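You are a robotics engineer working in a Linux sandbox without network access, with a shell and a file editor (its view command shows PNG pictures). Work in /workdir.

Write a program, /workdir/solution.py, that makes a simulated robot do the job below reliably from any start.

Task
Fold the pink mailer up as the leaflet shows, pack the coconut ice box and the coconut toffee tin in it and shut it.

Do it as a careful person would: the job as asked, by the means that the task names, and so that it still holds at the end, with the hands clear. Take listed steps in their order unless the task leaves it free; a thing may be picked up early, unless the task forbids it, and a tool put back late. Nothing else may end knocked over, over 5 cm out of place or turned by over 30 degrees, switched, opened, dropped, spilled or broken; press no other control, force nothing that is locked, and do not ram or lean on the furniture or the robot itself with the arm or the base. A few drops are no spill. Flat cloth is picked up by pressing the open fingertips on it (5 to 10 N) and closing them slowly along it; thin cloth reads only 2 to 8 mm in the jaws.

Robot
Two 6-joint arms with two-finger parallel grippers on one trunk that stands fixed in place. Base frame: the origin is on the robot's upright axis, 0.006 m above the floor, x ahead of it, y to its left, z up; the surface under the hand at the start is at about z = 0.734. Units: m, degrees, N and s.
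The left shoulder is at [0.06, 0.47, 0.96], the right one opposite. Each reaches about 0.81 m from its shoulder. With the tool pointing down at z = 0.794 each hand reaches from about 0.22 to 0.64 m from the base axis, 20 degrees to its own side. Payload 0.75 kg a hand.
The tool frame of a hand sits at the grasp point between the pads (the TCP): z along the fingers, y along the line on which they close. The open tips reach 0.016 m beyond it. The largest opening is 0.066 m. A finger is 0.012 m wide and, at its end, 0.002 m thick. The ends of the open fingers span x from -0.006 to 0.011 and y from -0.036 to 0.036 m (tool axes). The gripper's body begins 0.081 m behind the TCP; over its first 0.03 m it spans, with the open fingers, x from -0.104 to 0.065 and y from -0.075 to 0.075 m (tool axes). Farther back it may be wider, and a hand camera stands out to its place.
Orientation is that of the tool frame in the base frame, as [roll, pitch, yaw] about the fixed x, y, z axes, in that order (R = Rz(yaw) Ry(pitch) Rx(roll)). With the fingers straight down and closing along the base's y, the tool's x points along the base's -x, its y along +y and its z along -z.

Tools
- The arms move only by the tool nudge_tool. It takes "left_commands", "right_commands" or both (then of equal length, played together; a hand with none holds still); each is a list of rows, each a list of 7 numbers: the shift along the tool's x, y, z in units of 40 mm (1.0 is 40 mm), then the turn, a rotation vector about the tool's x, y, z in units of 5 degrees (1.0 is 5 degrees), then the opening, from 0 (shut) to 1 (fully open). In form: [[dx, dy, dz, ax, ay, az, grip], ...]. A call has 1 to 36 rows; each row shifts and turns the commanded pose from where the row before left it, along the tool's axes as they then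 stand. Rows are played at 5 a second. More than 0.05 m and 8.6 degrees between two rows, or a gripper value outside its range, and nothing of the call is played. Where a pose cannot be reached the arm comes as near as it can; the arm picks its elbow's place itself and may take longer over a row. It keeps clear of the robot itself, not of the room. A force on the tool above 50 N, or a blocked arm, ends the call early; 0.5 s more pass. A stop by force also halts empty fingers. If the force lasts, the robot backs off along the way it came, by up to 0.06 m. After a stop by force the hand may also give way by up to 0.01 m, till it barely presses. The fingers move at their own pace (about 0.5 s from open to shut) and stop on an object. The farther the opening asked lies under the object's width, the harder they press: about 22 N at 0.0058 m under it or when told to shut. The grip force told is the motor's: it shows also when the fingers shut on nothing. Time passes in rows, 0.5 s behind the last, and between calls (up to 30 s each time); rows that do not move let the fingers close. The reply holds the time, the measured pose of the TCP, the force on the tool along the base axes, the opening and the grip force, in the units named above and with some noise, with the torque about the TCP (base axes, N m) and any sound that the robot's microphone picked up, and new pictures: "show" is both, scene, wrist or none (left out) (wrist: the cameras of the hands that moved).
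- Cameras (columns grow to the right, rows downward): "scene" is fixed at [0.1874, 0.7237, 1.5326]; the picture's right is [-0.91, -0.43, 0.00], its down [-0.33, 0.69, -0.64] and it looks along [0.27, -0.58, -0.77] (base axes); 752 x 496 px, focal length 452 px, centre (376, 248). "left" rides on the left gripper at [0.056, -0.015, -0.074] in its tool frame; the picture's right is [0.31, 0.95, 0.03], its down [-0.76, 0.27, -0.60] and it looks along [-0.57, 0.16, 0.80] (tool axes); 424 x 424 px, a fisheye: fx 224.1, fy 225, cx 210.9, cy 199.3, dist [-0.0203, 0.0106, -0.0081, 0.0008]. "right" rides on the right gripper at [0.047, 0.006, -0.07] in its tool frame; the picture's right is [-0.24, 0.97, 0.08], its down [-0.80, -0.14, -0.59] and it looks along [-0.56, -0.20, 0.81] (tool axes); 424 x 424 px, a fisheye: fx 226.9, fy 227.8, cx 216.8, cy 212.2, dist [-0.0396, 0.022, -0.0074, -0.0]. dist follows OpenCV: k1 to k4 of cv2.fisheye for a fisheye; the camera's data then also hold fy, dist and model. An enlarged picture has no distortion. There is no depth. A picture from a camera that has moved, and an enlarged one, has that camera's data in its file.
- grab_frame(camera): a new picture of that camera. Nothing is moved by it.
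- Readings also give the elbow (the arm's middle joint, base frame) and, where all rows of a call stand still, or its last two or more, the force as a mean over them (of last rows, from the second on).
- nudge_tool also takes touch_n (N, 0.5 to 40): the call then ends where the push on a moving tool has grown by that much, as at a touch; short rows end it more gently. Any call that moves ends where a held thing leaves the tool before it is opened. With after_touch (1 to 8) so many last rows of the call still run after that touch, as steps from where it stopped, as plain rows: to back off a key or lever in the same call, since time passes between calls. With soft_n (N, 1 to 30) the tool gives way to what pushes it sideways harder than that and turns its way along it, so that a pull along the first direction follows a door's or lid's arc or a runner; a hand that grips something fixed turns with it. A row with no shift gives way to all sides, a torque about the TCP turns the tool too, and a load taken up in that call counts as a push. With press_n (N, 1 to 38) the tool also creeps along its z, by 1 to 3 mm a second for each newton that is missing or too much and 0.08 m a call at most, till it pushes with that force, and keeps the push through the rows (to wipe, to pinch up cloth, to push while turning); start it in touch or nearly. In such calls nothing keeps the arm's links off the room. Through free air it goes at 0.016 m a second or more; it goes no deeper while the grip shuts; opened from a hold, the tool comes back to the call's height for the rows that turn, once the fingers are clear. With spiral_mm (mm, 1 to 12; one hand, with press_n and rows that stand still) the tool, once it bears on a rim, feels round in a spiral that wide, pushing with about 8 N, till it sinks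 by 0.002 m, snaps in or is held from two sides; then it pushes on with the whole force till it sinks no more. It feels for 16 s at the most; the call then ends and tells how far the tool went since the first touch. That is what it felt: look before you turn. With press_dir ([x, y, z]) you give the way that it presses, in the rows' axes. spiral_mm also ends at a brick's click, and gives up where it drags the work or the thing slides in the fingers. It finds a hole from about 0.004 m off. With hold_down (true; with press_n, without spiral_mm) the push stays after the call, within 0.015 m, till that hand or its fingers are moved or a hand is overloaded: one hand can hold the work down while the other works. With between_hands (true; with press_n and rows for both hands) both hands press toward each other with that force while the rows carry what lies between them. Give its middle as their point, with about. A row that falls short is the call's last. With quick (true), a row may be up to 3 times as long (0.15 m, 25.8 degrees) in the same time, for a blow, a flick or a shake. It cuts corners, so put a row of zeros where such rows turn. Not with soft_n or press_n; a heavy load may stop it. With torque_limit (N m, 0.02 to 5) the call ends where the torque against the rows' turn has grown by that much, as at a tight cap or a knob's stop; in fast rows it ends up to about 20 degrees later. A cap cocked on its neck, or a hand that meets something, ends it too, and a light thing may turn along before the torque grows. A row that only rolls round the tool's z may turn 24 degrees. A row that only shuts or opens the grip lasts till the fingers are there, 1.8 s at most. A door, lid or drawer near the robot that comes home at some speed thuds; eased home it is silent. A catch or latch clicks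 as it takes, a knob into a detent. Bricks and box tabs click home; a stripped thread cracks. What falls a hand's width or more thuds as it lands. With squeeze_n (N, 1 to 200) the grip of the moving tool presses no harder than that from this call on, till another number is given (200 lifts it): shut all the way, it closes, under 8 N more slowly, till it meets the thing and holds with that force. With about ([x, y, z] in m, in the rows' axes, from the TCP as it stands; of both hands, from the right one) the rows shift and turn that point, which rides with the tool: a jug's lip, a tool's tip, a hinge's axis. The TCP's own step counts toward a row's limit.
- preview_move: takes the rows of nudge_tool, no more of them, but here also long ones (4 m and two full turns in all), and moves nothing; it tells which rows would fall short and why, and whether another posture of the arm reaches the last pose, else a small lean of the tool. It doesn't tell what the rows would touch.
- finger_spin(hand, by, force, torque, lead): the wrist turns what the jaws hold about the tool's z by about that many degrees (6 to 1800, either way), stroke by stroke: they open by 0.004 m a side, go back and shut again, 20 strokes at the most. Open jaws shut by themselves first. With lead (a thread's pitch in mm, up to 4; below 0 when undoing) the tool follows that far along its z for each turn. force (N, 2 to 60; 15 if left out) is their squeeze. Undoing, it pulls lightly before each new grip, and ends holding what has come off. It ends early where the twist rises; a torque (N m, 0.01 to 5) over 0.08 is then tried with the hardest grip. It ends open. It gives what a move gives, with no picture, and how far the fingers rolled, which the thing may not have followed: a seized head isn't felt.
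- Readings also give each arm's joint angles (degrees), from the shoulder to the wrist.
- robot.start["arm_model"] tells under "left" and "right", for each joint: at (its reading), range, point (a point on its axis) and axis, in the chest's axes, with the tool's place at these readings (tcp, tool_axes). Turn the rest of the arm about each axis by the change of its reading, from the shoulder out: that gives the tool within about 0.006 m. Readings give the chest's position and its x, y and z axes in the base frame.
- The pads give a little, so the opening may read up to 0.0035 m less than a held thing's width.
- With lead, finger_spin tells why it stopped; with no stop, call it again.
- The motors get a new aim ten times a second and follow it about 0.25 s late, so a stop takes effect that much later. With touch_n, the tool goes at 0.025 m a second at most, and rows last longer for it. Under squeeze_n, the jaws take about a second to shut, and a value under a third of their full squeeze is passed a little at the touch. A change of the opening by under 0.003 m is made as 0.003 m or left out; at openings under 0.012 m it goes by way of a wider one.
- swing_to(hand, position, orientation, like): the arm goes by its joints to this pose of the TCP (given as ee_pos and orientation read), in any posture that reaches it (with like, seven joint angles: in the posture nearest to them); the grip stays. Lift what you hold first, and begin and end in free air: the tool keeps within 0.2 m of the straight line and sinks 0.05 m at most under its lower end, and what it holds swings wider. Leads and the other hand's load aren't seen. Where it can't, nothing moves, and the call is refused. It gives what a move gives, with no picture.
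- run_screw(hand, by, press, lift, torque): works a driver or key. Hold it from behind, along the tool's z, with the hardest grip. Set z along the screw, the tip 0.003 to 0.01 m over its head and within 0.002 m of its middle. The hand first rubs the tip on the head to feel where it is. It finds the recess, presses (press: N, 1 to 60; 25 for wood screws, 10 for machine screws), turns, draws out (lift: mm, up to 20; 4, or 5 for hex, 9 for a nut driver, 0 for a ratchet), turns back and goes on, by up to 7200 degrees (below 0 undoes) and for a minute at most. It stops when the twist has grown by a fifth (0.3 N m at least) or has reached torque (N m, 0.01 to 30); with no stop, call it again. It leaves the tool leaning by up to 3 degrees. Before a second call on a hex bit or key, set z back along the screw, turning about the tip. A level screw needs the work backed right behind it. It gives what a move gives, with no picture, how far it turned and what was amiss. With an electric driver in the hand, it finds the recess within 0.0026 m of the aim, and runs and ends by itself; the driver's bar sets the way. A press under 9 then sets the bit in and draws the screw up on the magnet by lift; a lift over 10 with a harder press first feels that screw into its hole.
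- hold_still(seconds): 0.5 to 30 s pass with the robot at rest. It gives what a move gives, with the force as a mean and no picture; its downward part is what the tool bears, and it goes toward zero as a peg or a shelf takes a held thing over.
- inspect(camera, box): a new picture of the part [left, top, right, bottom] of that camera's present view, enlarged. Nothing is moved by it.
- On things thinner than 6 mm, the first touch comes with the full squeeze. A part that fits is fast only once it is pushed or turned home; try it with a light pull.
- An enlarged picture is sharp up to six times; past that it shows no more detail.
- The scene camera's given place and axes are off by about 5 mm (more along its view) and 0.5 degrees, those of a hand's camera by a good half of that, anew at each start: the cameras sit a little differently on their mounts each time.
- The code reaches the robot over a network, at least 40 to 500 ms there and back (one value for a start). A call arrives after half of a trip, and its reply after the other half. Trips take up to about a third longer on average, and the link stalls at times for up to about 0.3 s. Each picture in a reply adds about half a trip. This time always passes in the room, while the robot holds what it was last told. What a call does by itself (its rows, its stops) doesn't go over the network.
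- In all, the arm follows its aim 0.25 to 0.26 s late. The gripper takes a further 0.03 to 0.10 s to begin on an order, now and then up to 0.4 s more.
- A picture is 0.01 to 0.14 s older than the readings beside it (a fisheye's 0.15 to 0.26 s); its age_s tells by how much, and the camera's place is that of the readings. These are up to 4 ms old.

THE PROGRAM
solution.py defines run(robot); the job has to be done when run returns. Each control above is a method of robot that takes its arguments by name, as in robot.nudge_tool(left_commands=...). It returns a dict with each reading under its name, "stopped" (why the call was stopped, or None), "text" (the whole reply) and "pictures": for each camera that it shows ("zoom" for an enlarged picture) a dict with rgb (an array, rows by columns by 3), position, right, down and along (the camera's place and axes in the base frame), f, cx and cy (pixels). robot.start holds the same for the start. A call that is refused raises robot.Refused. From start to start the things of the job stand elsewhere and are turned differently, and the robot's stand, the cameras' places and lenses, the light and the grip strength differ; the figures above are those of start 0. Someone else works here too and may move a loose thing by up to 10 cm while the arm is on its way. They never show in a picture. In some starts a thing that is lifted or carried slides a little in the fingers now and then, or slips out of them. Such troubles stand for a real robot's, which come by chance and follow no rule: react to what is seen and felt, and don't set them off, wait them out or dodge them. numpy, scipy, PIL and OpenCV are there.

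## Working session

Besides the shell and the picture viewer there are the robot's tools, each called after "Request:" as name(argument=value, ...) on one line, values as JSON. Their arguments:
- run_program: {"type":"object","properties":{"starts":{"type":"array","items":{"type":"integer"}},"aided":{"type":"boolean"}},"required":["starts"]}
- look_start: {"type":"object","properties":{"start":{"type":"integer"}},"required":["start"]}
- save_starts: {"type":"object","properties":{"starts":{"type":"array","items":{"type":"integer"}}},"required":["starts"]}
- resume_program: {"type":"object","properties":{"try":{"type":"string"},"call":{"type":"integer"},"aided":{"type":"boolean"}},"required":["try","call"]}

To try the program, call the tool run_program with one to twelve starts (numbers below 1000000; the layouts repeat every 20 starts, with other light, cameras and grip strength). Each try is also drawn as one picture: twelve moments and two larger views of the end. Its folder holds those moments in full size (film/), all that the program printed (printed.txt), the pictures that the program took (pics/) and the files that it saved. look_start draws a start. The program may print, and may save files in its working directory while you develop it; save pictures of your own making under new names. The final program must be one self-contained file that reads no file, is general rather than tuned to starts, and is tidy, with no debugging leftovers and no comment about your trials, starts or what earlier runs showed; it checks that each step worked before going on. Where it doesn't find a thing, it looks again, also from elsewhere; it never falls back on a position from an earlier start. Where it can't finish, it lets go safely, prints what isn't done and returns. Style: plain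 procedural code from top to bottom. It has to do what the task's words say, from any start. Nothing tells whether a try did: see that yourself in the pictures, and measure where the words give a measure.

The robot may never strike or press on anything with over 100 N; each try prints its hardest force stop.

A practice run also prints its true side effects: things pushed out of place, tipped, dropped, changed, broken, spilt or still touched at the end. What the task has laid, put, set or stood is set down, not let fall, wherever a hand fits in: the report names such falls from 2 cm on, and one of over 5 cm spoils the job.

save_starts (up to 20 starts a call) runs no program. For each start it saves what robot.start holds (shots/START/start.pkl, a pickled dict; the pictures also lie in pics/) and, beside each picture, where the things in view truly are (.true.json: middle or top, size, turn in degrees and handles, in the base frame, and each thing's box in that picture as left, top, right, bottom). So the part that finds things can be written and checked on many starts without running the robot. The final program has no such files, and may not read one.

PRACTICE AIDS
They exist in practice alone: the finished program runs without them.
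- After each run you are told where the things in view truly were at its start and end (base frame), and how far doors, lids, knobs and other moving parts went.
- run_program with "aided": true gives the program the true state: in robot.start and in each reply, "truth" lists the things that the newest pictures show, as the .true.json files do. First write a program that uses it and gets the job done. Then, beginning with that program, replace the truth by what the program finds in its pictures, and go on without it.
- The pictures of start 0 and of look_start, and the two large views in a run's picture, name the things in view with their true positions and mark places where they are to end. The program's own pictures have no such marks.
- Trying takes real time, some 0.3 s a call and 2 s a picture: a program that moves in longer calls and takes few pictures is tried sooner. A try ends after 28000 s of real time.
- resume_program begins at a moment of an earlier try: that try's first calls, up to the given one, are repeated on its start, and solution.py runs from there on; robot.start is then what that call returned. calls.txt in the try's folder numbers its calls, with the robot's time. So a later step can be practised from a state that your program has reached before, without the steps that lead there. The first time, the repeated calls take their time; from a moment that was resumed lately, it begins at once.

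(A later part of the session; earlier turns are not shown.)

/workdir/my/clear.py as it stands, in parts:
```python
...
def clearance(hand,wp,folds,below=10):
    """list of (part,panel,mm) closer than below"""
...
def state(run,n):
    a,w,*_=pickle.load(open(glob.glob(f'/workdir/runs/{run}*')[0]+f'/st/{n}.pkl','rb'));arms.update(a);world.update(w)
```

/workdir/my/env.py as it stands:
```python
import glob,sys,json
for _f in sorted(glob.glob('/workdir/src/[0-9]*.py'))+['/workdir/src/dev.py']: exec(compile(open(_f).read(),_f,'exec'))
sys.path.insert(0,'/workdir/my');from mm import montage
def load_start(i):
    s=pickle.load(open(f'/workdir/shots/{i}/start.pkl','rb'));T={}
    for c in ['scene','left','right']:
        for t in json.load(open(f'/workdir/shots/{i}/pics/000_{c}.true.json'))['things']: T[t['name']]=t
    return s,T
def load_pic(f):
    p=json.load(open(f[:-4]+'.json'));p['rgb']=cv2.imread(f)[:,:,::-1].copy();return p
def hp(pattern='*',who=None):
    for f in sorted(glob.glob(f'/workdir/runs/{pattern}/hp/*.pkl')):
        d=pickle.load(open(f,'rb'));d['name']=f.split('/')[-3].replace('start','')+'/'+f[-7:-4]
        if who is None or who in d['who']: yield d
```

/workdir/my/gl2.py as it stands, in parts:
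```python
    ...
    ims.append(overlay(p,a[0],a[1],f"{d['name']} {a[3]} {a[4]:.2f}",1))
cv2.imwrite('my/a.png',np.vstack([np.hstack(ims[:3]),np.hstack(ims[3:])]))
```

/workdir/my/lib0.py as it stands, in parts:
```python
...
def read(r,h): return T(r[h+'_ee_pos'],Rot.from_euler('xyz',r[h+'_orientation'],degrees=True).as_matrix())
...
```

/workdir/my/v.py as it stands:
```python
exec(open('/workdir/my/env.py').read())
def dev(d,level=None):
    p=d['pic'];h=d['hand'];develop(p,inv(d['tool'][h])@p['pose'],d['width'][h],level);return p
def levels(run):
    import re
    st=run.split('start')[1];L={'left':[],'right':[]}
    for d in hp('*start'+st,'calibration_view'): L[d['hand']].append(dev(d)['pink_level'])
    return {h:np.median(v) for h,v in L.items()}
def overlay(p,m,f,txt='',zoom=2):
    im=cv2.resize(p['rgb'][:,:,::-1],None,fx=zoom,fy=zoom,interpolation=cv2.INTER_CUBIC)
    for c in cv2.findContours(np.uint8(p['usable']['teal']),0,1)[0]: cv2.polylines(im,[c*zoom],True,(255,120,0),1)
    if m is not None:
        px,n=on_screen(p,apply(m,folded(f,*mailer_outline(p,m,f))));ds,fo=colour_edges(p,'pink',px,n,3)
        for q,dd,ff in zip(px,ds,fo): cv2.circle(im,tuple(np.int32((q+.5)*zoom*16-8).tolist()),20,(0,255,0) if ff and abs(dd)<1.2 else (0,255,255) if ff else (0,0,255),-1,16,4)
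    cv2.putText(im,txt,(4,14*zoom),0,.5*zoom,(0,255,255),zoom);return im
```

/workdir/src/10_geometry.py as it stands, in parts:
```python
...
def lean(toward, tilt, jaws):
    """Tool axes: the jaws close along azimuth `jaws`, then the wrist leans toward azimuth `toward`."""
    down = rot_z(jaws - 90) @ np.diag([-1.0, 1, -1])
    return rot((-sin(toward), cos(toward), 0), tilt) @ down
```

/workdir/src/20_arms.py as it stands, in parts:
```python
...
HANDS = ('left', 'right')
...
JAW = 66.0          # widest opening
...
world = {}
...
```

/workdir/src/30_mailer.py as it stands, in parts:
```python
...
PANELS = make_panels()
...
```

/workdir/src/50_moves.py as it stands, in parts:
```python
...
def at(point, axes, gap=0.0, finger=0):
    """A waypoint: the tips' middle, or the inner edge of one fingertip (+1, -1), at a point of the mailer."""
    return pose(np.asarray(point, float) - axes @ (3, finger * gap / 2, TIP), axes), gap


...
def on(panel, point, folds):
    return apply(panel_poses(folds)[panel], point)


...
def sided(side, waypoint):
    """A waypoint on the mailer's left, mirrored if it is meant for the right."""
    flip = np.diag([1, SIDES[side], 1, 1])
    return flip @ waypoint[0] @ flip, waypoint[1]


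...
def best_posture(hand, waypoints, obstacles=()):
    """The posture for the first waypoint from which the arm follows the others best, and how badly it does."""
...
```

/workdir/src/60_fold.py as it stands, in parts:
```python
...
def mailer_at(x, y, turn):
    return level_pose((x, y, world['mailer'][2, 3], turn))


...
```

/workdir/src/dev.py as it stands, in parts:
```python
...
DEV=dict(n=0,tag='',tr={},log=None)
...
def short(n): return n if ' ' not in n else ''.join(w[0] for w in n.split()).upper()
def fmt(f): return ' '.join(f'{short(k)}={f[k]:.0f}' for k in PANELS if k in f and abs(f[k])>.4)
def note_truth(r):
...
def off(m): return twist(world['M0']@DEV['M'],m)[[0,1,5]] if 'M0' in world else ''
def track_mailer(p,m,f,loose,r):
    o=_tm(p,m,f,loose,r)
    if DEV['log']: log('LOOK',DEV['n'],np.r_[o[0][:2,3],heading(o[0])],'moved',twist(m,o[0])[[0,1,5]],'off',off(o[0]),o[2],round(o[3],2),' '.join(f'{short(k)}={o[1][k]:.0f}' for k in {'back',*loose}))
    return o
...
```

Request:
run_program(starts=[26,34,22,21], aided=true)

```text
start 26: the program ran to its end; ended at 1277 s after 628 calls; force stops 0; side effects: none; picture: runs/045_start26/film.png
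truly, at the start (base frame, m): pink mailer middle [0.385, 0.248, 0.748], turned -92.0 degrees; coconut ice box middle [0.538, -0.087, 0.761], turned -14.0 degrees; pink mailer inside top [0.389, 0.248, 0.75], turned -92.0 degrees; coconut toffee tin middle [0.46, -0.033, 0.76], turned 105.0 degrees; pink mailer right inner wall middle [0.377, 0.064, 0.748], turned to 0.0 degrees (shut 90.0, open 0.0); pink mailer right wall top middle [0.379, 0.099, 0.748], turned to 0.0 degrees (shut 90.0, open 0.0); pink mailer front wall middle [0.297, 0.252, 0.748], turned to 0.0 degrees (shut 90.0, open 0.0); pink mailer left front ear middle [0.302, 0.357, 0.748], turned to -0.0 degrees (shut 90.0, open 0.0); pink mailer right front ear middle [0.294, 0.147, 0.748], turned to -0.0 degrees (shut 90.0, open 0.0); pink mailer left outer wall middle [0.389, 0.363, 0.748], turned to -0.0 degrees (shut 90.0, open 0.0); pink mailer right outer wall middle [0.38, 0.133, 0.748], turned to -0.0 degrees (shut 90.0, open 0.0); pink mailer left wall top middle [0.391, 0.398, 0.748], turned to 0.0 degrees (shut 90.0, open 0.0); pink mailer back wall middle [0.473, 0.245, 0.748], turned to -0.0 degrees (shut 90.0, open 0.0); pink mailer left back ear middle [0.476, 0.35, 0.748], turned to 0.0 degrees (shut 90.0, open 0.0); black sweets tray middle [0.507, -0.068, 0.753], turned -133.0 degrees; pink mailer left inner wall middle [0.392, 0.432, 0.748], turned to 0.0 degrees (shut 90.0, open 0.0)
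truly, at the end (base frame, m): pink mailer inside top [0.397, 0.115, 0.75], turned -84.0 degrees; pink mailer left wall top middle [0.385, 0.195, 0.812], turned to 87.5 degrees (shut 90.0, open 0.0); pink mailer left outer wall middle [0.385, 0.198, 0.78], turned to 89.6 degrees (shut 90.0, open 0.0); pink mailer left inner wall middle [0.385, 0.191, 0.781], turned to 91.8 degrees (shut 90.0, open 0.0); pink mailer left lid wing middle [0.387, 0.184, 0.786], turned to 96.3 degrees (shut 90.0, open 0.0); pink mailer lid middle [0.393, 0.115, 0.809], turned to 91.2 degrees (shut 90.0, open 0.0)
truly, parts that move: pink mailer right inner wall turns from 90 (shut) to 0 (open) degrees: 0 at the start, 0 to 110.8 on the way, 87.9 at the end; pink mailer right wall top turns from 90 (shut) to 0 (open) degrees: 0 at the start, 0 to 98.5 on the way, 91.4 at the end; pink mailer front wall turns from 90 (shut) to 0 (open) degrees: 0 at the start, 0 to 150.9 on the way, 89.3 at the end; pink mailer left front ear turns from 90 (shut) to 0 (open) degrees: -0 at the start, -40.2 to 161.3 on the way, 89.5 at the end; pink mailer right front ear turns from 90 (shut) to 0 (open) degrees: -0 at the start, -38.6 to 162 on the way, 89.5 at the end; pink mailer left outer wall turns from 90 (shut) to 0 (open) degrees: -0 at the start, -0 to 90.5 on the way, 89.6 at the end; pink mailer right outer wall turns from 90 (shut) to 0 (open) degrees: -0 at the start, -1.8 to 90.5 on the way, 89.6 at the end; pink mailer left wall top turns from 90 (shut) to 0 (open) degrees: 0 at the start, 0 to 98.4 on the way, 87.5 at the end
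The mailer is folded, packed and shut.

start 34: the program ran to its end; ended at 1174 s after 627 calls; force stops 0; side effects: none; picture: runs/045_start34/film.png
truly, at the start (base frame, m): pink mailer middle [0.315, 0.001, 0.735], turned -109.0 degrees; coconut ice box middle [0.423, -0.36, 0.747], turned -121.0 degrees; pink mailer inside top [0.319, 0.0, 0.736], turned -109.0 degrees; coconut toffee tin middle [0.376, -0.316, 0.747], turned -34.0 degrees; pink mailer front wall middle [0.232, 0.031, 0.735], turned to 0.0 degrees (shut 90.0, open 0.0); pink mailer right outer wall middle [0.277, -0.107, 0.735], turned to -0.0 degrees (shut 90.0, open 0.0); pink mailer right front ear middle [0.198, -0.069, 0.735], turned to -0.0 degrees (shut 90.0, open 0.0); pink mailer back wall middle [0.398, -0.028, 0.735], turned to -0.0 degrees (shut 90.0, open 0.0); pink mailer right wall top middle [0.265, -0.14, 0.735], turned to 0.0 degrees (shut 90.0, open 0.0); pink mailer left outer wall middle [0.353, 0.11, 0.735], turned to -0.0 degrees (shut 90.0, open 0.0); pink mailer right back ear middle [0.362, -0.126, 0.735], turned to 0.0 degrees (shut 90.0, open 0.0); pink mailer left front ear middle [0.268, 0.129, 0.735], turned to -0.0 degrees (shut 90.0, open 0.0); pink mailer left back ear middle [0.432, 0.071, 0.735], turned to 0.0 degrees (shut 90.0, open 0.0); pink mailer right inner wall middle [0.254, -0.172, 0.735], turned to 0.0 degrees (shut 90.0, open 0.0); pink mailer left wall top middle [0.365, 0.143, 0.735], turned to 0.0 degrees (shut 90.0, open 0.0); pink mailer lid middle [0.48, -0.057, 0.735], turned to -0.0 degrees (shut 90.0, open 0.0)
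truly, at the end (base frame, m): pink mailer middle [0.398, 0.084, 0.735], turned -85.0 degrees; pink mailer inside top [0.402, 0.084, 0.736], turned -85.0 degrees; black sweets tray middle [0.407, -0.341, 0.739], turned -102.0 degrees; pink mailer left wall top middle [0.39, 0.164, 0.798], turned to 90.8 degrees (shut 90.0, open 0.0); pink mailer left outer wall middle [0.39, 0.167, 0.766], turned to 89.6 degrees (shut 90.0, open 0.0); pink mailer left lid wing middle [0.392, 0.155, 0.772], turned to 91.0 degrees (shut 90.0, open 0.0)
truly, parts that move: pink mailer front wall turns from 90 (shut) to 0 (open) degrees: 0 at the start, 0 to 146.9 on the way, 89.5 at the end; pink mailer right outer wall turns from 90 (shut) to 0 (open) degrees: -0 at the start, -4.8 to 90.4 on the way, 89.6 at the end; pink mailer right front ear turns from 90 (shut) to 0 (open) degrees: -0 at the start, -24.4 to 162.1 on the way, 89.5 at the end; pink mailer back wall turns from 90 (shut) to 0 (open) degrees: -0 at the start, -0.2 to 146.2 on the way, 90.9 at the end; pink mailer right wall top turns from 90 (shut) to 0 (open) degrees: 0 at the start, -0.2 to 98.7 on the way, 90.6 at the end; pink mailer left outer wall turns from 90 (shut) to 0 (open) degrees: -0 at the start, -0 to 90.4 on the way, 89.6 at the end; pink mailer right back ear turns from 90 (shut) to 0 (open) degrees: 0 at the start, -23.5 to 156.4 on the way, 89.5 at the end; pink mailer left front ear turns from 90 (shut) to 0 (open) degrees: -0 at the start, -37.8 to 160.4 on the way, 89.5 at the end
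Trouble at "fold the right wing in": the right wing sprang back.
Trouble at "shut the lid": the lid is ajar.
The mailer is folded, packed and shut.

start 22: the program ran to its end; ended at 750 s after 469 calls; force stops 0; side effects: none; picture: runs/045_start22/film.png
truly, at the start (base frame, m): pink mailer middle [0.4, 0.257, 0.747], turned -47.0 degrees; coconut ice box middle [0.564, 0.02, 0.759], turned 59.0 degrees; pink mailer inside top [0.403, 0.259, 0.748], turned -47.0 degrees; coconut toffee tin middle [0.608, -0.065, 0.76], turned -32.0 degrees; pink mailer back wall middle [0.465, 0.317, 0.747], turned to -0.0 degrees (shut 90.0, open 0.0); pink mailer left outer wall middle [0.322, 0.341, 0.747], turned to -0.0 degrees (shut 90.0, open 0.0); pink mailer left back ear middle [0.392, 0.393, 0.747], turned to 0.0 degrees (shut 90.0, open 0.0); pink mailer front wall middle [0.336, 0.197, 0.747], turned to 0.0 degrees (shut 90.0, open 0.0); pink mailer left wall top middle [0.298, 0.366, 0.747], turned to 0.0 degrees (shut 90.0, open 0.0); pink mailer right outer wall middle [0.479, 0.173, 0.747], turned to -0.0 degrees (shut 90.0, open 0.0); pink mailer right back ear middle [0.535, 0.239, 0.747], turned to 0.0 degrees (shut 90.0, open 0.0); pink mailer left front ear middle [0.265, 0.274, 0.747], turned to -0.0 degrees (shut 90.0, open 0.0); pink mailer lid middle [0.528, 0.376, 0.747], turned to -0.0 degrees (shut 90.0, open 0.0); pink mailer left inner wall middle [0.275, 0.391, 0.747], turned to 0.0 degrees (shut 90.0, open 0.0); pink mailer left lid wing middle [0.463, 0.446, 0.747], turned to 0.0 degrees (shut 90.0, open 0.0); pink mailer right front ear middle [0.409, 0.121, 0.747], turned to -0.0 degrees (shut 90.0, open 0.0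)
truly, at the end (base frame, m): pink mailer middle [0.416, 0.079, 0.808], turned -84.0 degrees; coconut ice box middle [0.564, 0.02, 0.759], turned 59.0 degrees; pink mailer inside top [0.418, 0.079, 0.805], turned -84.0 degrees; coconut toffee tin middle [0.608, -0.065, 0.76], turned -32.0 degrees; pink mailer left outer wall middle [0.438, 0.166, 0.806], turned to 89.6 degrees (shut 90.0, open 0.0); pink mailer left wall top middle [0.469, 0.166, 0.81], turned to 90.6 degrees (shut 90.0, open 0.0); pink mailer front wall middle [0.439, 0.086, 0.868], turned to 89.7 degrees (shut 90.0, open 0.0); pink mailer left lid wing middle [0.53, 0.184, 0.76], turned to 1.2 degrees (shut 90.0, open 0.0)
truly, parts that move: pink mailer back wall turns from 90 (shut) to 0 (open) degrees: -0 at the start, -0.2 to 146.5 on the way, 89.6 at the end; pink mailer left outer wall turns from 90 (shut) to 0 (open) degrees: -0 at the start, -0 to 90.4 on the way, 89.6 at the end; pink mailer left back ear turns from 90 (shut) to 0 (open) degrees: 0 at the start, -36.7 to 155.1 on the way, 89.5 at the end; pink mailer front wall turns from 90 (shut) to 0 (open) degrees: 0 at the start, 0 to 147 on the way, 89.7 at the end; pink mailer left wall top turns from 90 (shut) to 0 (open) degrees: 0 at the start, -0.1 to 99 on the way, 90.6 at the end; pink mailer right outer wall turns from 90 (shut) to 0 (open) degrees: -0 at the start, -1 to 90.4 on the way, 89.6 at the end; pink mailer right back ear turns from 90 (shut) to 0 (open) degrees: 0 at the start, -24.1 to 155.8 on the way, 89.5 at the end; pink mailer left front ear turns from 90 (shut) to 0 (open) degrees: -0 at the start, -37.8 to 160.9 on the way, 89.5 at the end
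Trouble at "pack the coconut ice box": the ice box is no longer where it was.
Trouble at "pack the coconut ice box": the tray is not to be seen.
Trouble at "pack the coconut ice box": the tray is not to be seen.
Trouble at "pack the coconut ice box": the tray is not to be seen.
Not done: pack the coconut ice box; pack the coconut toffee tin; fold the tuck flap; fold the right wing in; fold the left wing in; shut the lid.

start 21: the program ran to its end; ended at 1007 s after 591 calls; force stops 0; side effects: none; picture: runs/045_start21/film.png
truly, at the start (base frame, m): pink mailer middle [0.305, 0.019, 0.741], turned -109.0 degrees; coconut ice box middle [0.367, -0.392, 0.753], turned -161.0 degrees; pink mailer inside top [0.309, 0.018, 0.743], turned -109.0 degrees; coconut toffee tin middle [0.418, -0.315, 0.753], turned 25.0 degrees; pink mailer front wall middle [0.222, 0.047, 0.741], turned to 0.0 degrees (shut 90.0, open 0.0); pink mailer right outer wall middle [0.268, -0.09, 0.741], turned to -0.0 degrees (shut 90.0, open 0.0); pink mailer back wall middle [0.389, -0.009, 0.741], turned to -0.0 degrees (shut 90.0, open 0.0); pink mailer right front ear middle [0.189, -0.052, 0.741], turned to -0.0 degrees (shut 90.0, open 0.0); pink mailer right back ear middle [0.354, -0.108, 0.741], turned to 0.0 degrees (shut 90.0, open 0.0); pink mailer right wall top middle [0.257, -0.123, 0.741], turned to 0.0 degrees (shut 90.0, open 0.0); pink mailer left outer wall middle [0.342, 0.128, 0.741], turned to -0.0 degrees (shut 90.0, open 0.0); pink mailer left front ear middle [0.257, 0.147, 0.741], turned to -0.0 degrees (shut 90.0, open 0.0); pink mailer left back ear middle [0.421, 0.091, 0.741], turned to 0.0 degrees (shut 90.0, open 0.0); pink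 mailer right inner wall middle [0.246, -0.155, 0.741], turned to 0.0 degrees (shut 90.0, open 0.0); pink mailer left wall top middle [0.353, 0.161, 0.741], turned to 0.0 degrees (shut 90.0, open 0.0); pink mailer lid middle [0.47, -0.037, 0.741], turned to -0.0 degrees (shut 90.0, open 0.0)
truly, at the end (base frame, m): pink mailer middle [0.401, 0.084, 0.741], turned -84.0 degrees; pink mailer inside top [0.405, 0.084, 0.743], turned -84.0 degrees; black sweets tray middle [0.379, -0.362, 0.746], turned 149.0 degrees; pink mailer left wall top middle [0.393, 0.164, 0.804], turned to 91.1 degrees (shut 90.0, open 0.0); pink mailer left outer wall middle [0.393, 0.167, 0.773], turned to 89.6 degrees (shut 90.0, open 0.0); pink mailer left lid wing middle [0.395, 0.154, 0.779], turned to 94.7 degrees (shut 90.0, open 0.0)
truly, parts that move: pink mailer front wall turns from 90 (shut) to 0 (open) degrees: 0 at the start, 0 to 148.9 on the way, 89.3 at the end; pink mailer right outer wall turns from 90 (shut) to 0 (open) degrees: -0 at the start, -6.4 to 90.4 on the way, 89.6 at the end; pink mailer back wall turns from 90 (shut) to 0 (open) degrees: -0 at the start, -0.6 to 148.8 on the way, 91 at the end; pink mailer right front ear turns from 90 (shut) to 0 (open) degrees: -0 at the start, -29.8 to 161.8 on the way, 89.5 at the end; pink mailer right back ear turns from 90 (shut) to 0 (open) degrees: 0 at the start, -30.3 to 160.3 on the way, 89.5 at the end; pink mailer right wall top turns from 90 (shut) to 0 (open) degrees: 0 at the start, -0.1 to 98.9 on the way, 92.7 at the end; pink mailer left outer wall turns from 90 (shut) to 0 (open) degrees: -0 at the start, -8.1 to 90.4 on the way, 89.6 at the end; pink mailer left front ear turns from 90 (shut) to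 0 (open) degrees: -0 at the start, -39.7 to 160 on the way, 89.5 at the end
Trouble at "fold the left back ear in": the mailer does not look as expected.
The mailer is folded, packed and shut.
```

```bash
cd /workdir && cp -r src old/src_045; ./S 045; ./T 22 0 999 045 | awk '/set the mailer/,/TROUBLE/'; echo; K=1 ./T 21 0 999 045 | awk '/left back ear in/,/right front ear/' | grep -v withdraw | head -40
```

```text
== runs/045_start21 0.66
TROUBLE 224 RuntimeError('the mailer does not look as expected') ['turn_in_ear', 'look']
   ! 339 ['heard: click, click']
   ! 381 ['heard: click, click']
== runs/045_start22 0.97
   ! 301 ['heard: click, click']
   ! 340 ['heard: click, click']
TROUBLE 376 RuntimeError('the ice box is no longer where it was') ['pack', 'move_sweet', 'hover_over', 'check']
TROUBLE 405 RuntimeError('the tray is not to be seen') ['pack', 'locate']
TROUBLE 434 RuntimeError('the tray is not to be seen') ['pack', 'locate']
TROUBLE 460 RuntimeError('the tray is not to be seen') ['pack', 'locate']
== runs/045_start26 1.04
   ! 314 ['heard: click, click']
   ! 408 ['heard: click, click']
== runs/045_start34 0.77
   ! 294 ['heard: click, click']
   ! 335 ['heard: click, click']
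TROUBLE 479 RuntimeError('the right wing sprang back') ['turn_in_wing', 'check']
TROUBLE 574 RuntimeError('the lid is ajar') ['shut_mailer', 'check']
STEP 14 at 355 set the mailer ready for packing
356 carry r [-102 -55 45] e[1 0 2] F[3 5 -3] w2.3
357 release_front_wall r [-56 -143 123] e[0 2 2] F[4 4 -2] w66.0
STEP 15 at 359 pack the coconut ice box
  T362 @342,52,5
FIND 362 tray [589.5 -34.6 756.8] in mailer [236. -107.6] turn -75 w 159.2 q 0.95
FIND 365 ice box [573.6 20.4 767.3] in mailer [225. -51.4] turn 54 w 44.5 q 0.97
FIND 368 toffee tin [614.7 -66. 767.3] in mailer [258.4 -141.] turn -5 w 56.9 q 1.00
373 hover_over r [220 -52 82] e[2 -2 3] F[2 2 1] w66.0
  T374 @417,81,6 tilt84
FIND 376 ice box None
TROUBLE 376 RuntimeError('the ice box is no longer where it was') ['pack', 'move_sweet', 'hover_over', 'check']

STEP 6 at 198 fold the left back ear in
LOOK 201 [396.7 71.1 1.6] moved [0.3 0.2 0.1] off [0. -1.2 -0.2] 204 0.97 back=85
205 fold_ear l [108 111 32] e[-2 0 0] F[-3 2 2] w0.0
206 fold_ear l [45 44 33] e[19 15 7] F[-2 17 10] w0.0
  T208 @406,52,0 tilt3 back=101 LBE=42 LO=-8 LW=-7 RO=3
209 fold_ear l [29 139 84] e[1 0 1] F[3 -1 -2] w0.0
213 go_and_open l [-60 135 180] e[1 0 -1] F[0 0 2] w65.7
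  T215 @371,56,13 back=88 LBE=6 LW=-1
LOOK 215 [353.5 104.7 11.2] moved [-43.2 33.6 9.6] off [-13.1 48.2 -1.6] 95 0.48 back=93 LBE=92
LOOK 218 [353.1 104.5 10.9] moved [-43.6 33.4 9.3] off [-13.5 48. -2.] 95 0.43 back=94 LO=-12 lid=-2 LI=8 LFE=97 tuck=-6 LT=78 front=87 LW=60 LBE=92
LOOK 221 [356.6 102.1 12.] moved [-40.1 31. 10.5] off [-10. 45.7 -0.8] 79 0.39 back=91 LO=-13 lid=-6 LI=5 LFE=94 tuck=-2 LT=77 front=83 LW=60 LBE=90
LOOK 224 [362.5 54.4 11.9] moved [-34.3 -16.7 10.3] off [-4.2 -2. -0.9] 167 0.74 back=85 LO=9 lid=1 LI=-7 LFE=92 tuck=1 LT=-1 front=102 LW=-1 LBE=3
TROUBLE 224 RuntimeError('the mailer does not look as expected') ['turn_in_ear', 'look']
STEP 6 at 235 fold the left back ear in
LOOK 238 [367.3 55.7 12.5] moved [4.9 1.3 0.6] off [0.7 -0.7 -0.3] 191 0.9 back=87
240 grip_front_wall l [-56 56 75] e[-1 0 -1] F[-2 4 1] w50.2
241 grip_front_wall l [-56 38 45] e[0 -2 1] F[-1 1 3] w2.3
242 carry l [-22 56 45] e[0 0 1] F[-4 3 2] w2.3
243 release_front_wall l [-56 143 123] e[-1 -1 0] F[4 -2 -2] w66.0
  T246 @397,71,2 front=89
LOOK 246 [392.6 71. 1.9] moved [0.6 1. -0.1] off [-0. -0.3 0.1] 188 0.89 back=84
248 pin_blank r [0 -140 19] e[0 -1 1] F[-4 -3 2] w56.4
249 pin_blank r [0 -140 3] e[2 1 3] F[-4 -3 5] w56.4
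250 pin_blank r [-4 -144 -5] e[6 5 11] F[1 1 12] w56.4
  T253 @398,73,2
LOOK 253 [394.3 72. 1.9] moved [1.6 1. -0.] off [0.6 -1.3 0.1] 189 0.9 back=84
257 fold_ear l [108 111 32] e[1 1 0] F[-3 1 3] w0.0
258 fold_ear l [45 44 33] e[0 0 0] F[-3 2 3] w0.0
  T260  back=70 LBE=159
261 fold_ear l [29 139 84] e[1 -1 0] F[4 -1 -3] w0.0
265 go_and_open l [-60 135 180] e[1 0 -1] F[1 0 2] w66.0
  T267  LBE=94
LOOK 267 [394.6 72.3 1.9] moved [0.3 0.3 0.] off [0.9 -1. 0.1] 220 0.97 back=70 LBE=94
STEP 7 at 267 fold the right front ear in
```

```bash
cd /workdir && K=1 ./T 34 0 999 045 | awk '/fold the tuck/,/xxxx/' | grep -vE "withdraw|go_and|grip_front|release_front|pin_box"
```

```text
STEP 17 at 436 fold the tuck flap
LOOK 439 [348.5 55.4 5.] moved [-0.3 -0.6 0.1] off [-0.4 -0.8 0.5] 154 0.94 back=90
443 carry l [-13 59 45] e[-1 0 0] F[-2 2 1] w2.6
  T446 @387,80,5
LOOK 446 [390. 81.9 4.7] moved [0. 1.9 -0.3] off [-1.1 0.1 0.3] 121 0.9 tuck=4 back=90
450 crease_tuck r [60 -80 201] e[-1 -2 1] F[-5 -3 1] w50.6
451 crease_tuck r [60 -46 201] e[0 1 0] F[-6 -4 2] w1.9
452 crease_tuck r [36 -46 163] e[-4 2 0] F[-6 -2 2] w1.9
453 crease_tuck r [36 -46 187] e[-1 1 -1] F[-1 2 1] w1.9
454 crease_tuck r [36 -170 187] e[0 1 1] F[4 2 -3] w19.8
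LOOK 460 [391.5 83.1 5.1] moved [1.4 1.2 0.3] off [-0.7 0.3 0.6] 113 0.9 tuck=59 back=90
STEP 18 at 460 fold the right wing in
LOOK 463 [391.5 82.9 5.] moved [0. -0.2 -0.1] off [-0.6 0.1 0.6] 118 0.91 RW=0 back=90
467 fold_wing r [100 -113 118] e[-1 0 1] F[-5 -2 2] w6.1
468 fold_wing r [48 -93 118] e[3 -2 -1] F[-4 -4 3] w60.2
! 469 ['stopped in row 12 (right hand): the held thing left the tool; the commanded pose is now the measured one']
470 fold_wing r [51 -31 118] e[9 -8 1] F[-4 -9 2] w14.1
  T472 @393,89,10 tuck=58 RW=158
473 fold_wing r [54 -149 138] e[1 0 0] F[5 2 -4] w64.6
  T479 @392,85,7
LOOK 479 [395. 87. 6.7] moved [3.5 4.1 1.7] off [-1.2 0.2 0.2] 130 0.94 RW=61 back=89
TROUBLE 479 RuntimeError('the right wing sprang back') ['turn_in_wing', 'check']
STEP 18 at 490 fold the right wing in
  T494  RW=94
LOOK 494 [394.8 86.7 6.7] moved [-0.2 -0.2 0.] off [-0.4 -0. 0.3] 138 0.95 back=90
LOOK 500 [395.8 86.9 6.7] moved [1. 0.1 -0.1] off [-0.4 0.1 0.2] 125 0.89 RW=60 back=89
504 fold_wing r [100 -113 118] e[-1 0 0] F[-6 -3 3] w5.1
505 fold_wing r [48 -93 118] e[0 0 1] F[-4 -2 2] w60.2
506 fold_wing r [51 -31 118] e[4 -4 0] F[-6 -7 2] w15.4
  T508 @395,89,9 RW=161
509 fold_wing r [54 -149 138] e[1 0 0] F[6 2 -4] w65.0
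  T515 @394,87,8
LOOK 515 [397.5 89.3 8.4] moved [1.7 2.4 1.7] off [-0.8 0.5 0.9] 110 0.92 RW=95 back=90
STEP 19 at 515 fold the left wing in
  T519  RW=94
LOOK 519 [397.4 89.1 8.1] moved [-0.1 -0.1 -0.3] off [-0.9 0.4 0.6] 121 0.97 back=90
LOOK 525 [396.1 88.9 7.7] moved [-1.3 -0.2 -0.3] off [-1.1 0.1 0.3] 120 0.87 LW=3 back=90
529 fold_wing l [100 113 118] e[-1 0 -2] F[-4 2 2] w4.8
530 fold_wing l [48 93 118] e[2 2 -1] F[4 2 -4] w59.5
531 fold_wing l [51 31 118] e[8 6 0] F[-2 7 2] w14.1
  T533 @401,80,2 lid=3 LW=159
534 fold_wing l [54 149 138] e[-1 0 0] F[3 0 -4] w65.0
  T540 @396,85,7 lid=-1
LOOK 540 [399. 87.1 6.6] moved [2.9 -1.8 -1.1] off [-1.2 0.4 0.1] 114 0.84 LW=94 back=90
STEP 20 at 540 shut the lid
  T544  LW=91
LOOK 544 [399. 87.5 6.8] moved [0. 0.4 0.2] off [-1.2 0.8 0.3] 118 0.94 tuck=58 lid=-2 back=90
LOOK 551 [399.1 87.5 6.8] moved [0.1 0. -0.] off [-1.1 0.8 0.3] 129 0.92 tuck=60 lid=-5 back=92
553 shut_lid l [56 0 230] e[-1 1 1] F[-7 9 -4] w65.0
555 shut_lid l [38 0 163] e[1 -2 3] F[6 -6 2] w44.2
  T556  tuck=101
557 shut_lid l [-25 0 103] e[-4 -4 3] F[-3 2 7] w37.1
  T558  lid=56
559 shut_lid l [-32 0 85] e[0 -4 12] F[-4 3 15] w38.1
  T560 @398,85,6 lid=62
561 shut_lid l [-57 0 54] e[0 -1 4] F[-4 9 7] w65.9
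  T562  lid=86 tuck=48
563 shut_lid l [-59 5 46] e[3 -6 10] F[2 -3 10] w65.9
  T564  tuck=45
567 shut_lid l [-57 0 68] e[1 0 2] F[0 1 -3] w65.9
  T568  lid=77 tuck=49
569 shut_lid l [-57 150 144] e[0 -1 -1] F[2 -6 -1] w65.9
  T570  back=91 lid=54
LOOK 574 [400.5 85.9 5.7] moved [1.4 -1.6 -1.1] off [-1.7 0.2 0.2] 111 0.9 tuck=90 LW=75 lid=93 back=90
TROUBLE 574 RuntimeError('the lid is ajar') ['shut_mailer', 'check']
STEP 20 at 585 shut the lid
LOOK 589 [400.9 86.3 5.4] moved [0.4 0.4 -0.3] off [-1.3 0.6 -0.1] 97 0.88 tuck=90 lid=90 back=90
LOOK 596 [400.7 86.3 5.5] moved [-0.2 -0. 0.1] off [-1.5 0.6 0.1] 112 0.97 tuck=65 lid=56 back=90
598 shut_lid l [-50 0 167] e[-1 2 1] F[-1 6 -1] w65.9
600 shut_lid l [-24 0 108] e[-1 -1 2] F[0 -4 0] w48.0
  T601  back=88 tuck=98
602 shut_lid l [-25 0 103] e[-2 -2 0] F[-3 1 4] w36.5
  T603  lid=58 tuck=106
604 shut_lid l [-32 0 85] e[-3 -2 1] F[-3 0 4] w36.8
  T605  lid=70 tuck=102
606 shut_lid l [-57 0 54] e[1 -1 2] F[-2 4 2] w65.9
  T607  lid=89 tuck=91
608 shut_lid l [-59 6 44] e[2 -4 6] F[2 -5 5] w65.9
  T609  lid=92 tuck=88
612 shut_lid l [-57 0 68] e[0 0 0] F[0 1 -3] w65.9
614 shut_lid l [-57 150 144] e[1 -1 2] F[2 -5 -1] w65.9
  T615  back=91
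LOOK 619 [401.1 85.9 5.4] moved [0.5 -0.4 -0.1] off [-1.1 0.2 0.9] 114 0.97 tuck=90 LW=90 lid=91 back=91
LOOK 623 [401.1 86.1 5.5] moved [-0. 0.3 0.1] off [-1.1 0.5 1.1] 107 0.98 tuck=90 RW=90 lid=90 back=90
```

```bash
cd /workdir && cat > my/lk.py <<'E'
import sys;sys.path.insert(0,'/workdir/my')
from v import *
ims=[]
for a in sys.argv[1:]:
    r,n,*loose=a.split(':');d=pickle.load(open(glob.glob(f'/workdir/runs/{r.replace("_","_start")}/hp/{int(n):03d}.pkl')[0],'rb'))
    p=dev(d,d['pic']['pink_level']);w=d['world'];world.update(w);L=[k for k in PANELS if short(k) in loose]
    m,f,c,s=track_mailer(p,w['mailer'],w['folds'],L,125)
    ims.append(overlay(p,m,f,f"{a} {c} {s:.2f} "+' '.join(f'{f[k]:.0f}' for k in L),1));print(a,c,round(s,2),off(m) if DEV.update(M=d['M']) or d['M'] is not None else '',[(short(k),round(f[k]),d['tr'].get(k)) for k in L])
while len(ims)%3: ims.append(ims[0]*0)
cv2.imwrite('my/a.png',np.vstack([np.hstack(ims[i:i+3]) for i in range(0,len(ims),3)]))
E
python3 my/lk.py 045_34:479:RW 045_34:574:lid:tuck:LW 045_34:589:lid:tuck 045_34:619:lid:tuck:LW 045_21:215:LBE 045_34:525:RW
```

```text
045_34:479:RW 130 0.94 [-1.2  0.2  0.2] [('RW', 61, 157.7)]
045_34:574:lid:tuck:LW 111 0.9 [-1.7  0.2  0.2] [('lid', 93, 54.0), ('tuck', 90, 51.1), ('LW', 75, 91.0)]
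045_34:589:lid:tuck 97 0.88 [-1.3  0.6 -0.1] [('lid', 90, 54.0), ('tuck', 90, 51.1)]
045_34:619:lid:tuck:LW 114 0.97 [-1.1  0.2  0.9] [('lid', 91, 91.5), ('tuck', 90, 88.1), ('LW', 90, 91.0)]
045_21:215:LBE 95 0.48 [-13.1  48.2  -1.6] [('LBE', 92, 5.9)]
045_34:525:RW 122 0.87 [-1.2  0.2  0.3] [('RW', 110, 95.4)]
```

View /workdir/my/a.png

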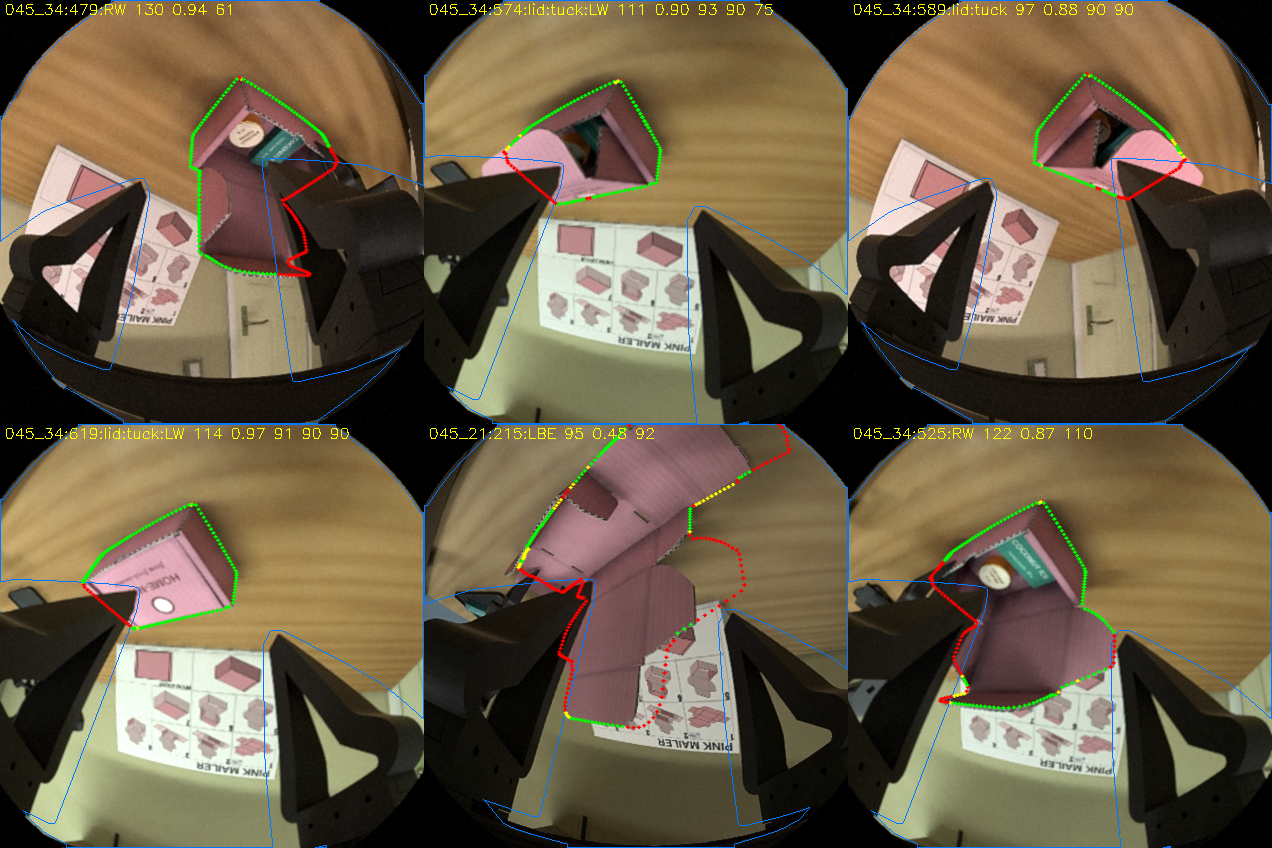

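```bash
cd /workdir && K=1 ./T 26 0 999 045 | awk '/fold the left walls/,/set the mailer/' | grep -vE "go_and|grip_front|release_front|raise_side"; for s in 21 22 34; do ./T $s 0 999 045 | grep -E "roll_side|click|seat_side . .-?[0-9]+ -?[0-9]+ [2-4]" | awk '{printf "%s ", ($1=="!")?"CLICK":($2=="seat_side")?"SEAT" $(NF-1):$NF}'; echo; done
```

```text
STEP 12 at 372 fold the left walls
LOOK 376 [376.3 97.1 3.9] moved [-0.4 0.5 0.] off [1.2 1.2 1.] 155 0.97 back=89
LOOK 382 [376.9 95.9 3.3] moved [0.6 -1.2 -0.6] off [0.8 -1. 0.4] 193 0.91 LI=-0 LT=1 LO=1 back=88
388 bend_side l [2 58 61] e[1 -2 2] F[1 -1 4] w65.9
  T389 @374,101,3 LO=88 LT=78 LI=12
390 roll_side l [-2 71 16] e[1 -1 2] F[-2 6 5] w36.3
  T391  LFE=90 LBE=90 LT=98 LI=61
392 roll_side l [0 82 18] e[-1 -6 3] F[-1 -3 -2] w19.4
  T393  LT=69 LI=111
394 roll_side l [-2 71 16] e[0 0 0] F[-2 5 1] w38.1
  T395  LI=104
396 roll_side l [0 82 16] e[-1 -4 -1] F[0 -6 -1] w13.1
  T397 @376,100,4 LI=111
398 roll_side l [0 80 22] e[-1 -1 -2] F[2 -5 -4] w8.3
  T399 @374,103,4 tilt1
400 roll_side l [0 88 15] e[-1 -2 5] F[-9 14 11] w19.8
  T401  back=89 LT=72
402 roll_side l [0 80 22] e[0 0 -3] F[3 -7 -7] w8.3
  T403  LI=107
404 roll_side l [0 88 15] e[-1 -1 5] F[-9 15 10] w18.7
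  T405 @373,105,5 tilt2 LT=75
406 roll_side l [0 80 22] e[0 0 -1] F[4 -5 -5] w8.4
  T407  LI=103
! 408 ['heard: click, click']
408 roll_side l [0 88 15] e[0 -2 6] F[-9 15 13] w18.9
  T409  LT=80 LI=100
410 roll_side l [-25 74 96] e[0 0 -1] F[-1 0 -3] w34.8
LOOK 415 [380. 92.9 2.5] moved [3.1 -3. -0.8] off [2.9 -3. -0.4] 117 0.75 LI=95 LT=84 LO=88 back=89
LOOK 418 [379.5 93.3 2.8] moved [2.6 -2.6 -0.5] off [2.4 -2.6 -0.1] 118 0.75 back=90 LW=-10 LBE=92 LT=84 LO=88 LI=95 front=84 lid=-1 LFE=92 tuck=-0
STEP 13 at 418 press the left walls home
419 seat_side l [0 78 77] e[0 1 0] F[-3 4 2] w0.0
420 seat_side l [0 78 67] e[1 1 3] F[-2 0 5] w0.0
421 seat_side l [-12 97 40] e[13 -17 28] F[7 -11 26] w0.0
422 seat_side l [-30 178 127] e[0 0 -1] F[3 -4 -2] w0.0
  T426 @372,103,4 LT=88 LI=92
LOOK 426 [378. 94.8 3.2] moved [-1.6 1.5 0.3] off [1.9 -0.1 0.3] 143 0.92 LO=90 back=89
STEP 14 at 426 set the mailer ready for packing
w38.0 w11.9 w8.3 CLICK w17.2 w35.0 SEAT32] w37.6 w12.2 w8.3 CLICK w17.5 w34.7 SEAT28] 
w38.4 w12.2 w8.2 CLICK w17.9 w35.0 w37.8 w12.5 w8.2 CLICK w18.0 w34.6 SEAT29] 
w37.8 w12.2 w8.3 CLICK w16.3 w34.9 w37.4 w12.5 w8.3 CLICK w16.6 w34.6 SEAT37] 
```

```bash
cd /workdir && cat my/dry.py | head -60; cat > my/t1.py <<'E'
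exec(open('/workdir/my/env.py').read());exec(open('/workdir/my/clear.py').read())
for u in (88,76):
  for a in (-30,0,45,90,130,168):
    F={'back':88,'front':90,'left front ear':92,'left back ear':a}
    wp=at(on('left back ear',(u,118,-3),F),lean(110,57,-70))
    print(u,a,clearance('left',wp,F,14))
state('045_start26',426)
for P in ((390,80,5),(360,130,5),(390,130,10),(380,70,-3)):
  world['mailer']=mailer_at(*P)
  for h in HANDS:
    for nm,v in (('wing',at((-70,55,190),lean(170,27,80),JAW)),('lid',at((-40,150,150),lean(120,48,30),JAW)),('lid2',at((-40,140,160),lean(140,48,50),JAW)),('lid3',at((0,160,150),lean(100,48,10),JAW))):
        q,c=best_posture(h,[sided(h,v)]);print(P,h,nm,q.round(),round(c,1))
E
python3 my/t1.py
```

```text
exec(open('/workdir/my/env.py').read());exec(open('/workdir/my/clear.py').read())
_s,_T=load_start(18)
for h in HANDS: arms[h]=make_arm(_s,h);arms[h].update(q=PARK,read=PARK,width=66,camera=inv(read_pose(_s,h))@told_camera(_s['pictures'][h]))
world.update(mailer=level_pose((390,70,738,5)),folds={},clicks=0)
HAND_CORNERS=np.array([(x,s*y,z) for s in(1,-1) for x,y,z in((-110,22,-96),(-110,22,-134),(0,75,-81),(66,27,-64),(0,35,-220))]);REC=[];MISS=[]
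def _put(h,q,g,kind): arms[h].update(q=q,read=q,gap=g,width=g+4.9 if g==29 else max(g,2));REC.append((h,q,g,kind,world['mailer'],arms[OTHER[h]]['q'],arms[OTHER[h]]['gap']))
def play(paths,**o):
    for h,p in paths.items():
        for q,g in p: _put(h,q,g,'row')
def swing(h,q,splits=0):
    a=arms[h]['q']
    for k in np.linspace(0,1,int(abs(q-a).max()/6)+2)[1:]: _put(h,a+(q-a)*k,arms[h]['gap'],'swing')
def wait(s): pass
def peek(*a): pass
def pressing(h,f,g,rows=4): return [(arms[h]['q'],g)]
_move=move
def move(h,*w,**o):
    for x in w:
        _move(h,x,**o);MISS.append(norm(twist(forward(arms[h],arms[h]['q'])[0],world['mailer']@x[0])))
def margins(f,*a):
    REC.clear();MISS.clear();f(*a);pitch=deck=999;el=0
    for h,q,g,kind,*_ in REC:
        if kind=='row': pitch=min(pitch,abs(q[4]));el=max(el,q[2])
        deck=min(deck,(apply(forward(arms[h],q)[0],HAND_CORNERS)[:,::2]-(180,833)).max(1).min())
    return max(MISS),pitch,deck,el
def code(m): return (('m%d'%m[0] if m[0]>2.5 else '')+('p%d'%m[1] if m[1]<15 else '')+('d%d'%m[2] if m[2]<12 else '')+('e%d'%m[3] if m[3]>156 else '')) or '.'
def table(name,f,xs,ys,ts):
    print('==',name,'turns',ts)
    for x in xs:
        row=[]
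        for y in ys:
            c=[]
            for t in ts:
                world['mailer']=mailer_at(x,y,t)
                for h in HANDS: arms[h]['q']=PARK
                c.append(code(margins(f)))
            row.append(f'y{y}: '+' '.join(c))
        print(x,' | '.join(row))
88 -30 f+1/LBE:-5 f-1/LBE:-4 body/LI:13
88 0 f+1/LBE:-6 f-1/LBE:-5
88 45 f+1/LBE:-2 f-1/LBE:-1
88 90 f+1/LBE:2 f-1/LBE:2
88 130 f+1/LFE:5 f-1/LFE:5 f+1/LBE:1 f-1/LBE:2
88 168 f+1/back:4 f-1/back:6 f+1/lid:3 f-1/lid:13 body/lid:13 f+1/LFE:14 f-1/LFE:14 f+1/LBE:-0 f-1/LBE:0 f+1/LW:3 f-1/LW:11 body/LW:8
76 -30 f+1/LBE:-5 f-1/LBE:-4 body/LI:5 body/LW:13 body/table:10
76 0 f+1/LBE:-7 f-1/LBE:-5 f+1/LO:13 body/LI:10 body/table:11
76 45 f+1/LBE:-2 f-1/LBE:-1 f+1/LO:13 body/LI:6 body/table:12
76 90 f+1/floor:14 f+1/LFE:12 f-1/LFE:13 f+1/LBE:2 f-1/LBE:2 f+1/LO:14 body/LI:6 body/table:12
76 130 f+1/floor:13 f+1/LFE:3 f-1/LFE:3 f+1/LBE:1 f-1/LBE:2 body/LT:11 body/LI:6 body/table:12
76 168 f+1/floor:13 f+1/back:3 f-1/back:6 f+1/lid:3 body/lid:13 f+1/LFE:13 f-1/LFE:13 f+1/LBE:-0 f-1/LBE:0 body/LO:6 body/LT:6 body/LI:6 f+1/LW:3 body/LW:8 body/table:11
(390, 80, 5) left wing [ 64.   7. 107. -28.  55.  73.] 0.0
(390, 80, 5) left lid [  32.   -8.  146.  101.   18. -118.] 0.0
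(390, 80, 5) left lid2 [  48.   -9.  145. -105.   10.  114.] 6.3
(390, 80, 5) left lid3 [  16.    3.  132.   73.   42. -116.] 0.0
(390, 80, 5) right wing [ 70.  30.  72. -24.  64.  62.] 0.0
(390, 80, 5) right lid [ 47.  12. 119.  81.  13. -93.] 2.6
(390, 80, 5) right lid2 [ 57.  12. 118. -69.  10.  77.] 6.3
(390, 80, 5) right lid3 [ 35.  21. 105.  66.  38. -98.] 0.0
(360, 130, 5) left wing [ 65.  -3. 120. -29.  53.  76.] 0.0
(360, 130, 5) left lid [  22.  -17.  155.   92.   24. -115.] 0.0
(360, 130, 5) left lid2 [  44.  -21.  155. -105.    7.  111.] 9.4
(360, 130, 5) left lid3 [   6.   -3.  140.   70.   47. -121.] 0.0
(360, 130, 5) right wing [ 74.  39.  56. -24.  72.  64.] 0.0
(360, 130, 5) right lid [ 56.  15. 114.  68.   7. -74.] 8.7
(360, 130, 5) right lid2 [ 65.  16. 111. -65.  16.  78.] 0.0
(360, 130, 5) right lid3 [ 43.  22. 103.  65.  33. -92.] 0.0
(390, 130, 10) left wing [ 62.   1. 114. -29.  55.  77.] 0.0
(390, 130, 10) left lid [  26.  -15.  153.  100.   18. -117.] 0.0
(390, 130, 10) left lid2 [  45.  -17.  152. -100.   11.  110.] 4.7
(390, 130, 10) left lid3 [   8.   -2.  140.   73.   43. -119.] 0.0
(390, 130, 10) right wing [ 70.  39.  56. -22.  68.  55.] 0.0
(390, 130, 10) right lid [ 49.  20. 107.  66.  17. -80.] 0.0
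(390, 130, 10) right lid2 [ 57.  18. 107. -39.   9.  43.] 7.1
(390, 130, 10) right lid3 [ 38.  29.  91.  59.  43. -91.] 0.0
(380, 70, -3) left wing [ 63.   5. 110. -27.  51.  65.] 0.0
(380, 70, -3) left lid [  26.   -4.  142.   88.   26. -115.] 0.0
(380, 70, -3) left lid2 [ 41.  -8. 143. -29.  -3.  27.] 12.7
(380, 70, -3) left lid3 [  15.    8.  125.   67.   48. -116.] 0.0
(380, 70, -3) right wing [ 72.  31.  70. -26.  69.  72.] 0.0
(380, 70, -3) right lid [ 54.   8. 125. -70.  -2.  69.] 14.2
(380, 70, -3) right lid2 [ 65.  10. 120. -75.  21.  94.] 0.0
(380, 70, -3) right lid3 [  39.   14.  117.   74.   28. -100.] 0.0
```

```bash
cd /workdir && K=1 ./T 21 160 208 045 | grep -vE "go_and"; ./P 045_start21 188 208 3 500 'zoom|left'
```

```text
  T161 @431,99,-17 front=89 LFE=-2 RFE=-14
LOOK 161 [427.3 98.4 -17.1] moved [2.2 -1.2 -0.9] off [0.6 -0.8 0.1] 212 0.99 back=87 front=87 LFE=-2
STEP 5 at 161 fold the left front ear in
LOOK 164 [427. 98.2 -17.2] moved [-0.3 -0.2 -0.1] off [0.2 -1. 0.] 211 0.98 back=87
168 grip_front_wall l [-56 56 75] e[-1 0 1] F[-4 1 2] w50.5
169 grip_front_wall l [-56 38 45] e[0 -1 0] F[-4 2 1] w2.3
170 unpin_blank r [0 -140 23] e[0 0 -1] F[3 5 -4] w56.1
171 unpin_blank r [0 -220 93] e[0 0 -2] F[2 4 -3] w66.0
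172 carry l [-91 -20 45] e[1 0 1] F[4 -2 -2] w2.3
173 release_front_wall l [-56 143 123] e[0 -1 0] F[4 -2 -3] w65.7
  T176 @397,71,3
LOOK 176 [393.4 70.9 2.1] moved [1.4 0.9 0.1] off [0.7 -0.4 -0.7] 213 0.98 back=85
178 pin_blank r [0 -140 19] e[0 0 1] F[-4 -3 2] w55.1
179 pin_blank r [0 -140 3] e[1 1 4] F[-4 -4 5] w55.4
180 pin_blank r [-5 -144 -5] e[6 5 10] F[3 2 14] w54.8
LOOK 183 [394.3 71.8 1.9] moved [0.9 0.9 -0.2] off [0.6 -0.6 0.1] 208 0.96 back=85
187 fold_ear l [-106 114 28] e[-1 1 0] F[-2 2 2] w0.0
! 188 ['stopped in row 24 (left hand): the held thing left the tool; the commanded pose is now the measured one']
189 fold_ear l [-50 43 28] e[-1 2 -2] F[1 0 -2] w17.2
  T191 @400,71,2 front=83 LFE=160
192 fold_ear l [-52 139 78] e[1 -1 0] F[3 -1 -4] w51.2
  T198  LFE=94
LOOK 198 [396.5 70.9 1.5] moved [2.2 -0.9 -0.4] off [-0.2 -1.5 -0.3] 206 0.98 back=85 LFE=92
STEP 6 at 198 fold the left back ear in
LOOK 201 [396.7 71.1 1.6] moved [0.3 0.2 0.1] off [0. -1.2 -0.2] 204 0.97 back=85
205 fold_ear l [108 111 32] e[-2 0 0] F[-3 2 2] w0.0
206 fold_ear l [45 44 33] e[19 15 7] F[-2 17 10] w0.0
  T208 @406,52,0 tilt3 back=101 LBE=42 LO=-8 LW=-7 RO=3
[191, 198, 201, 208]
```

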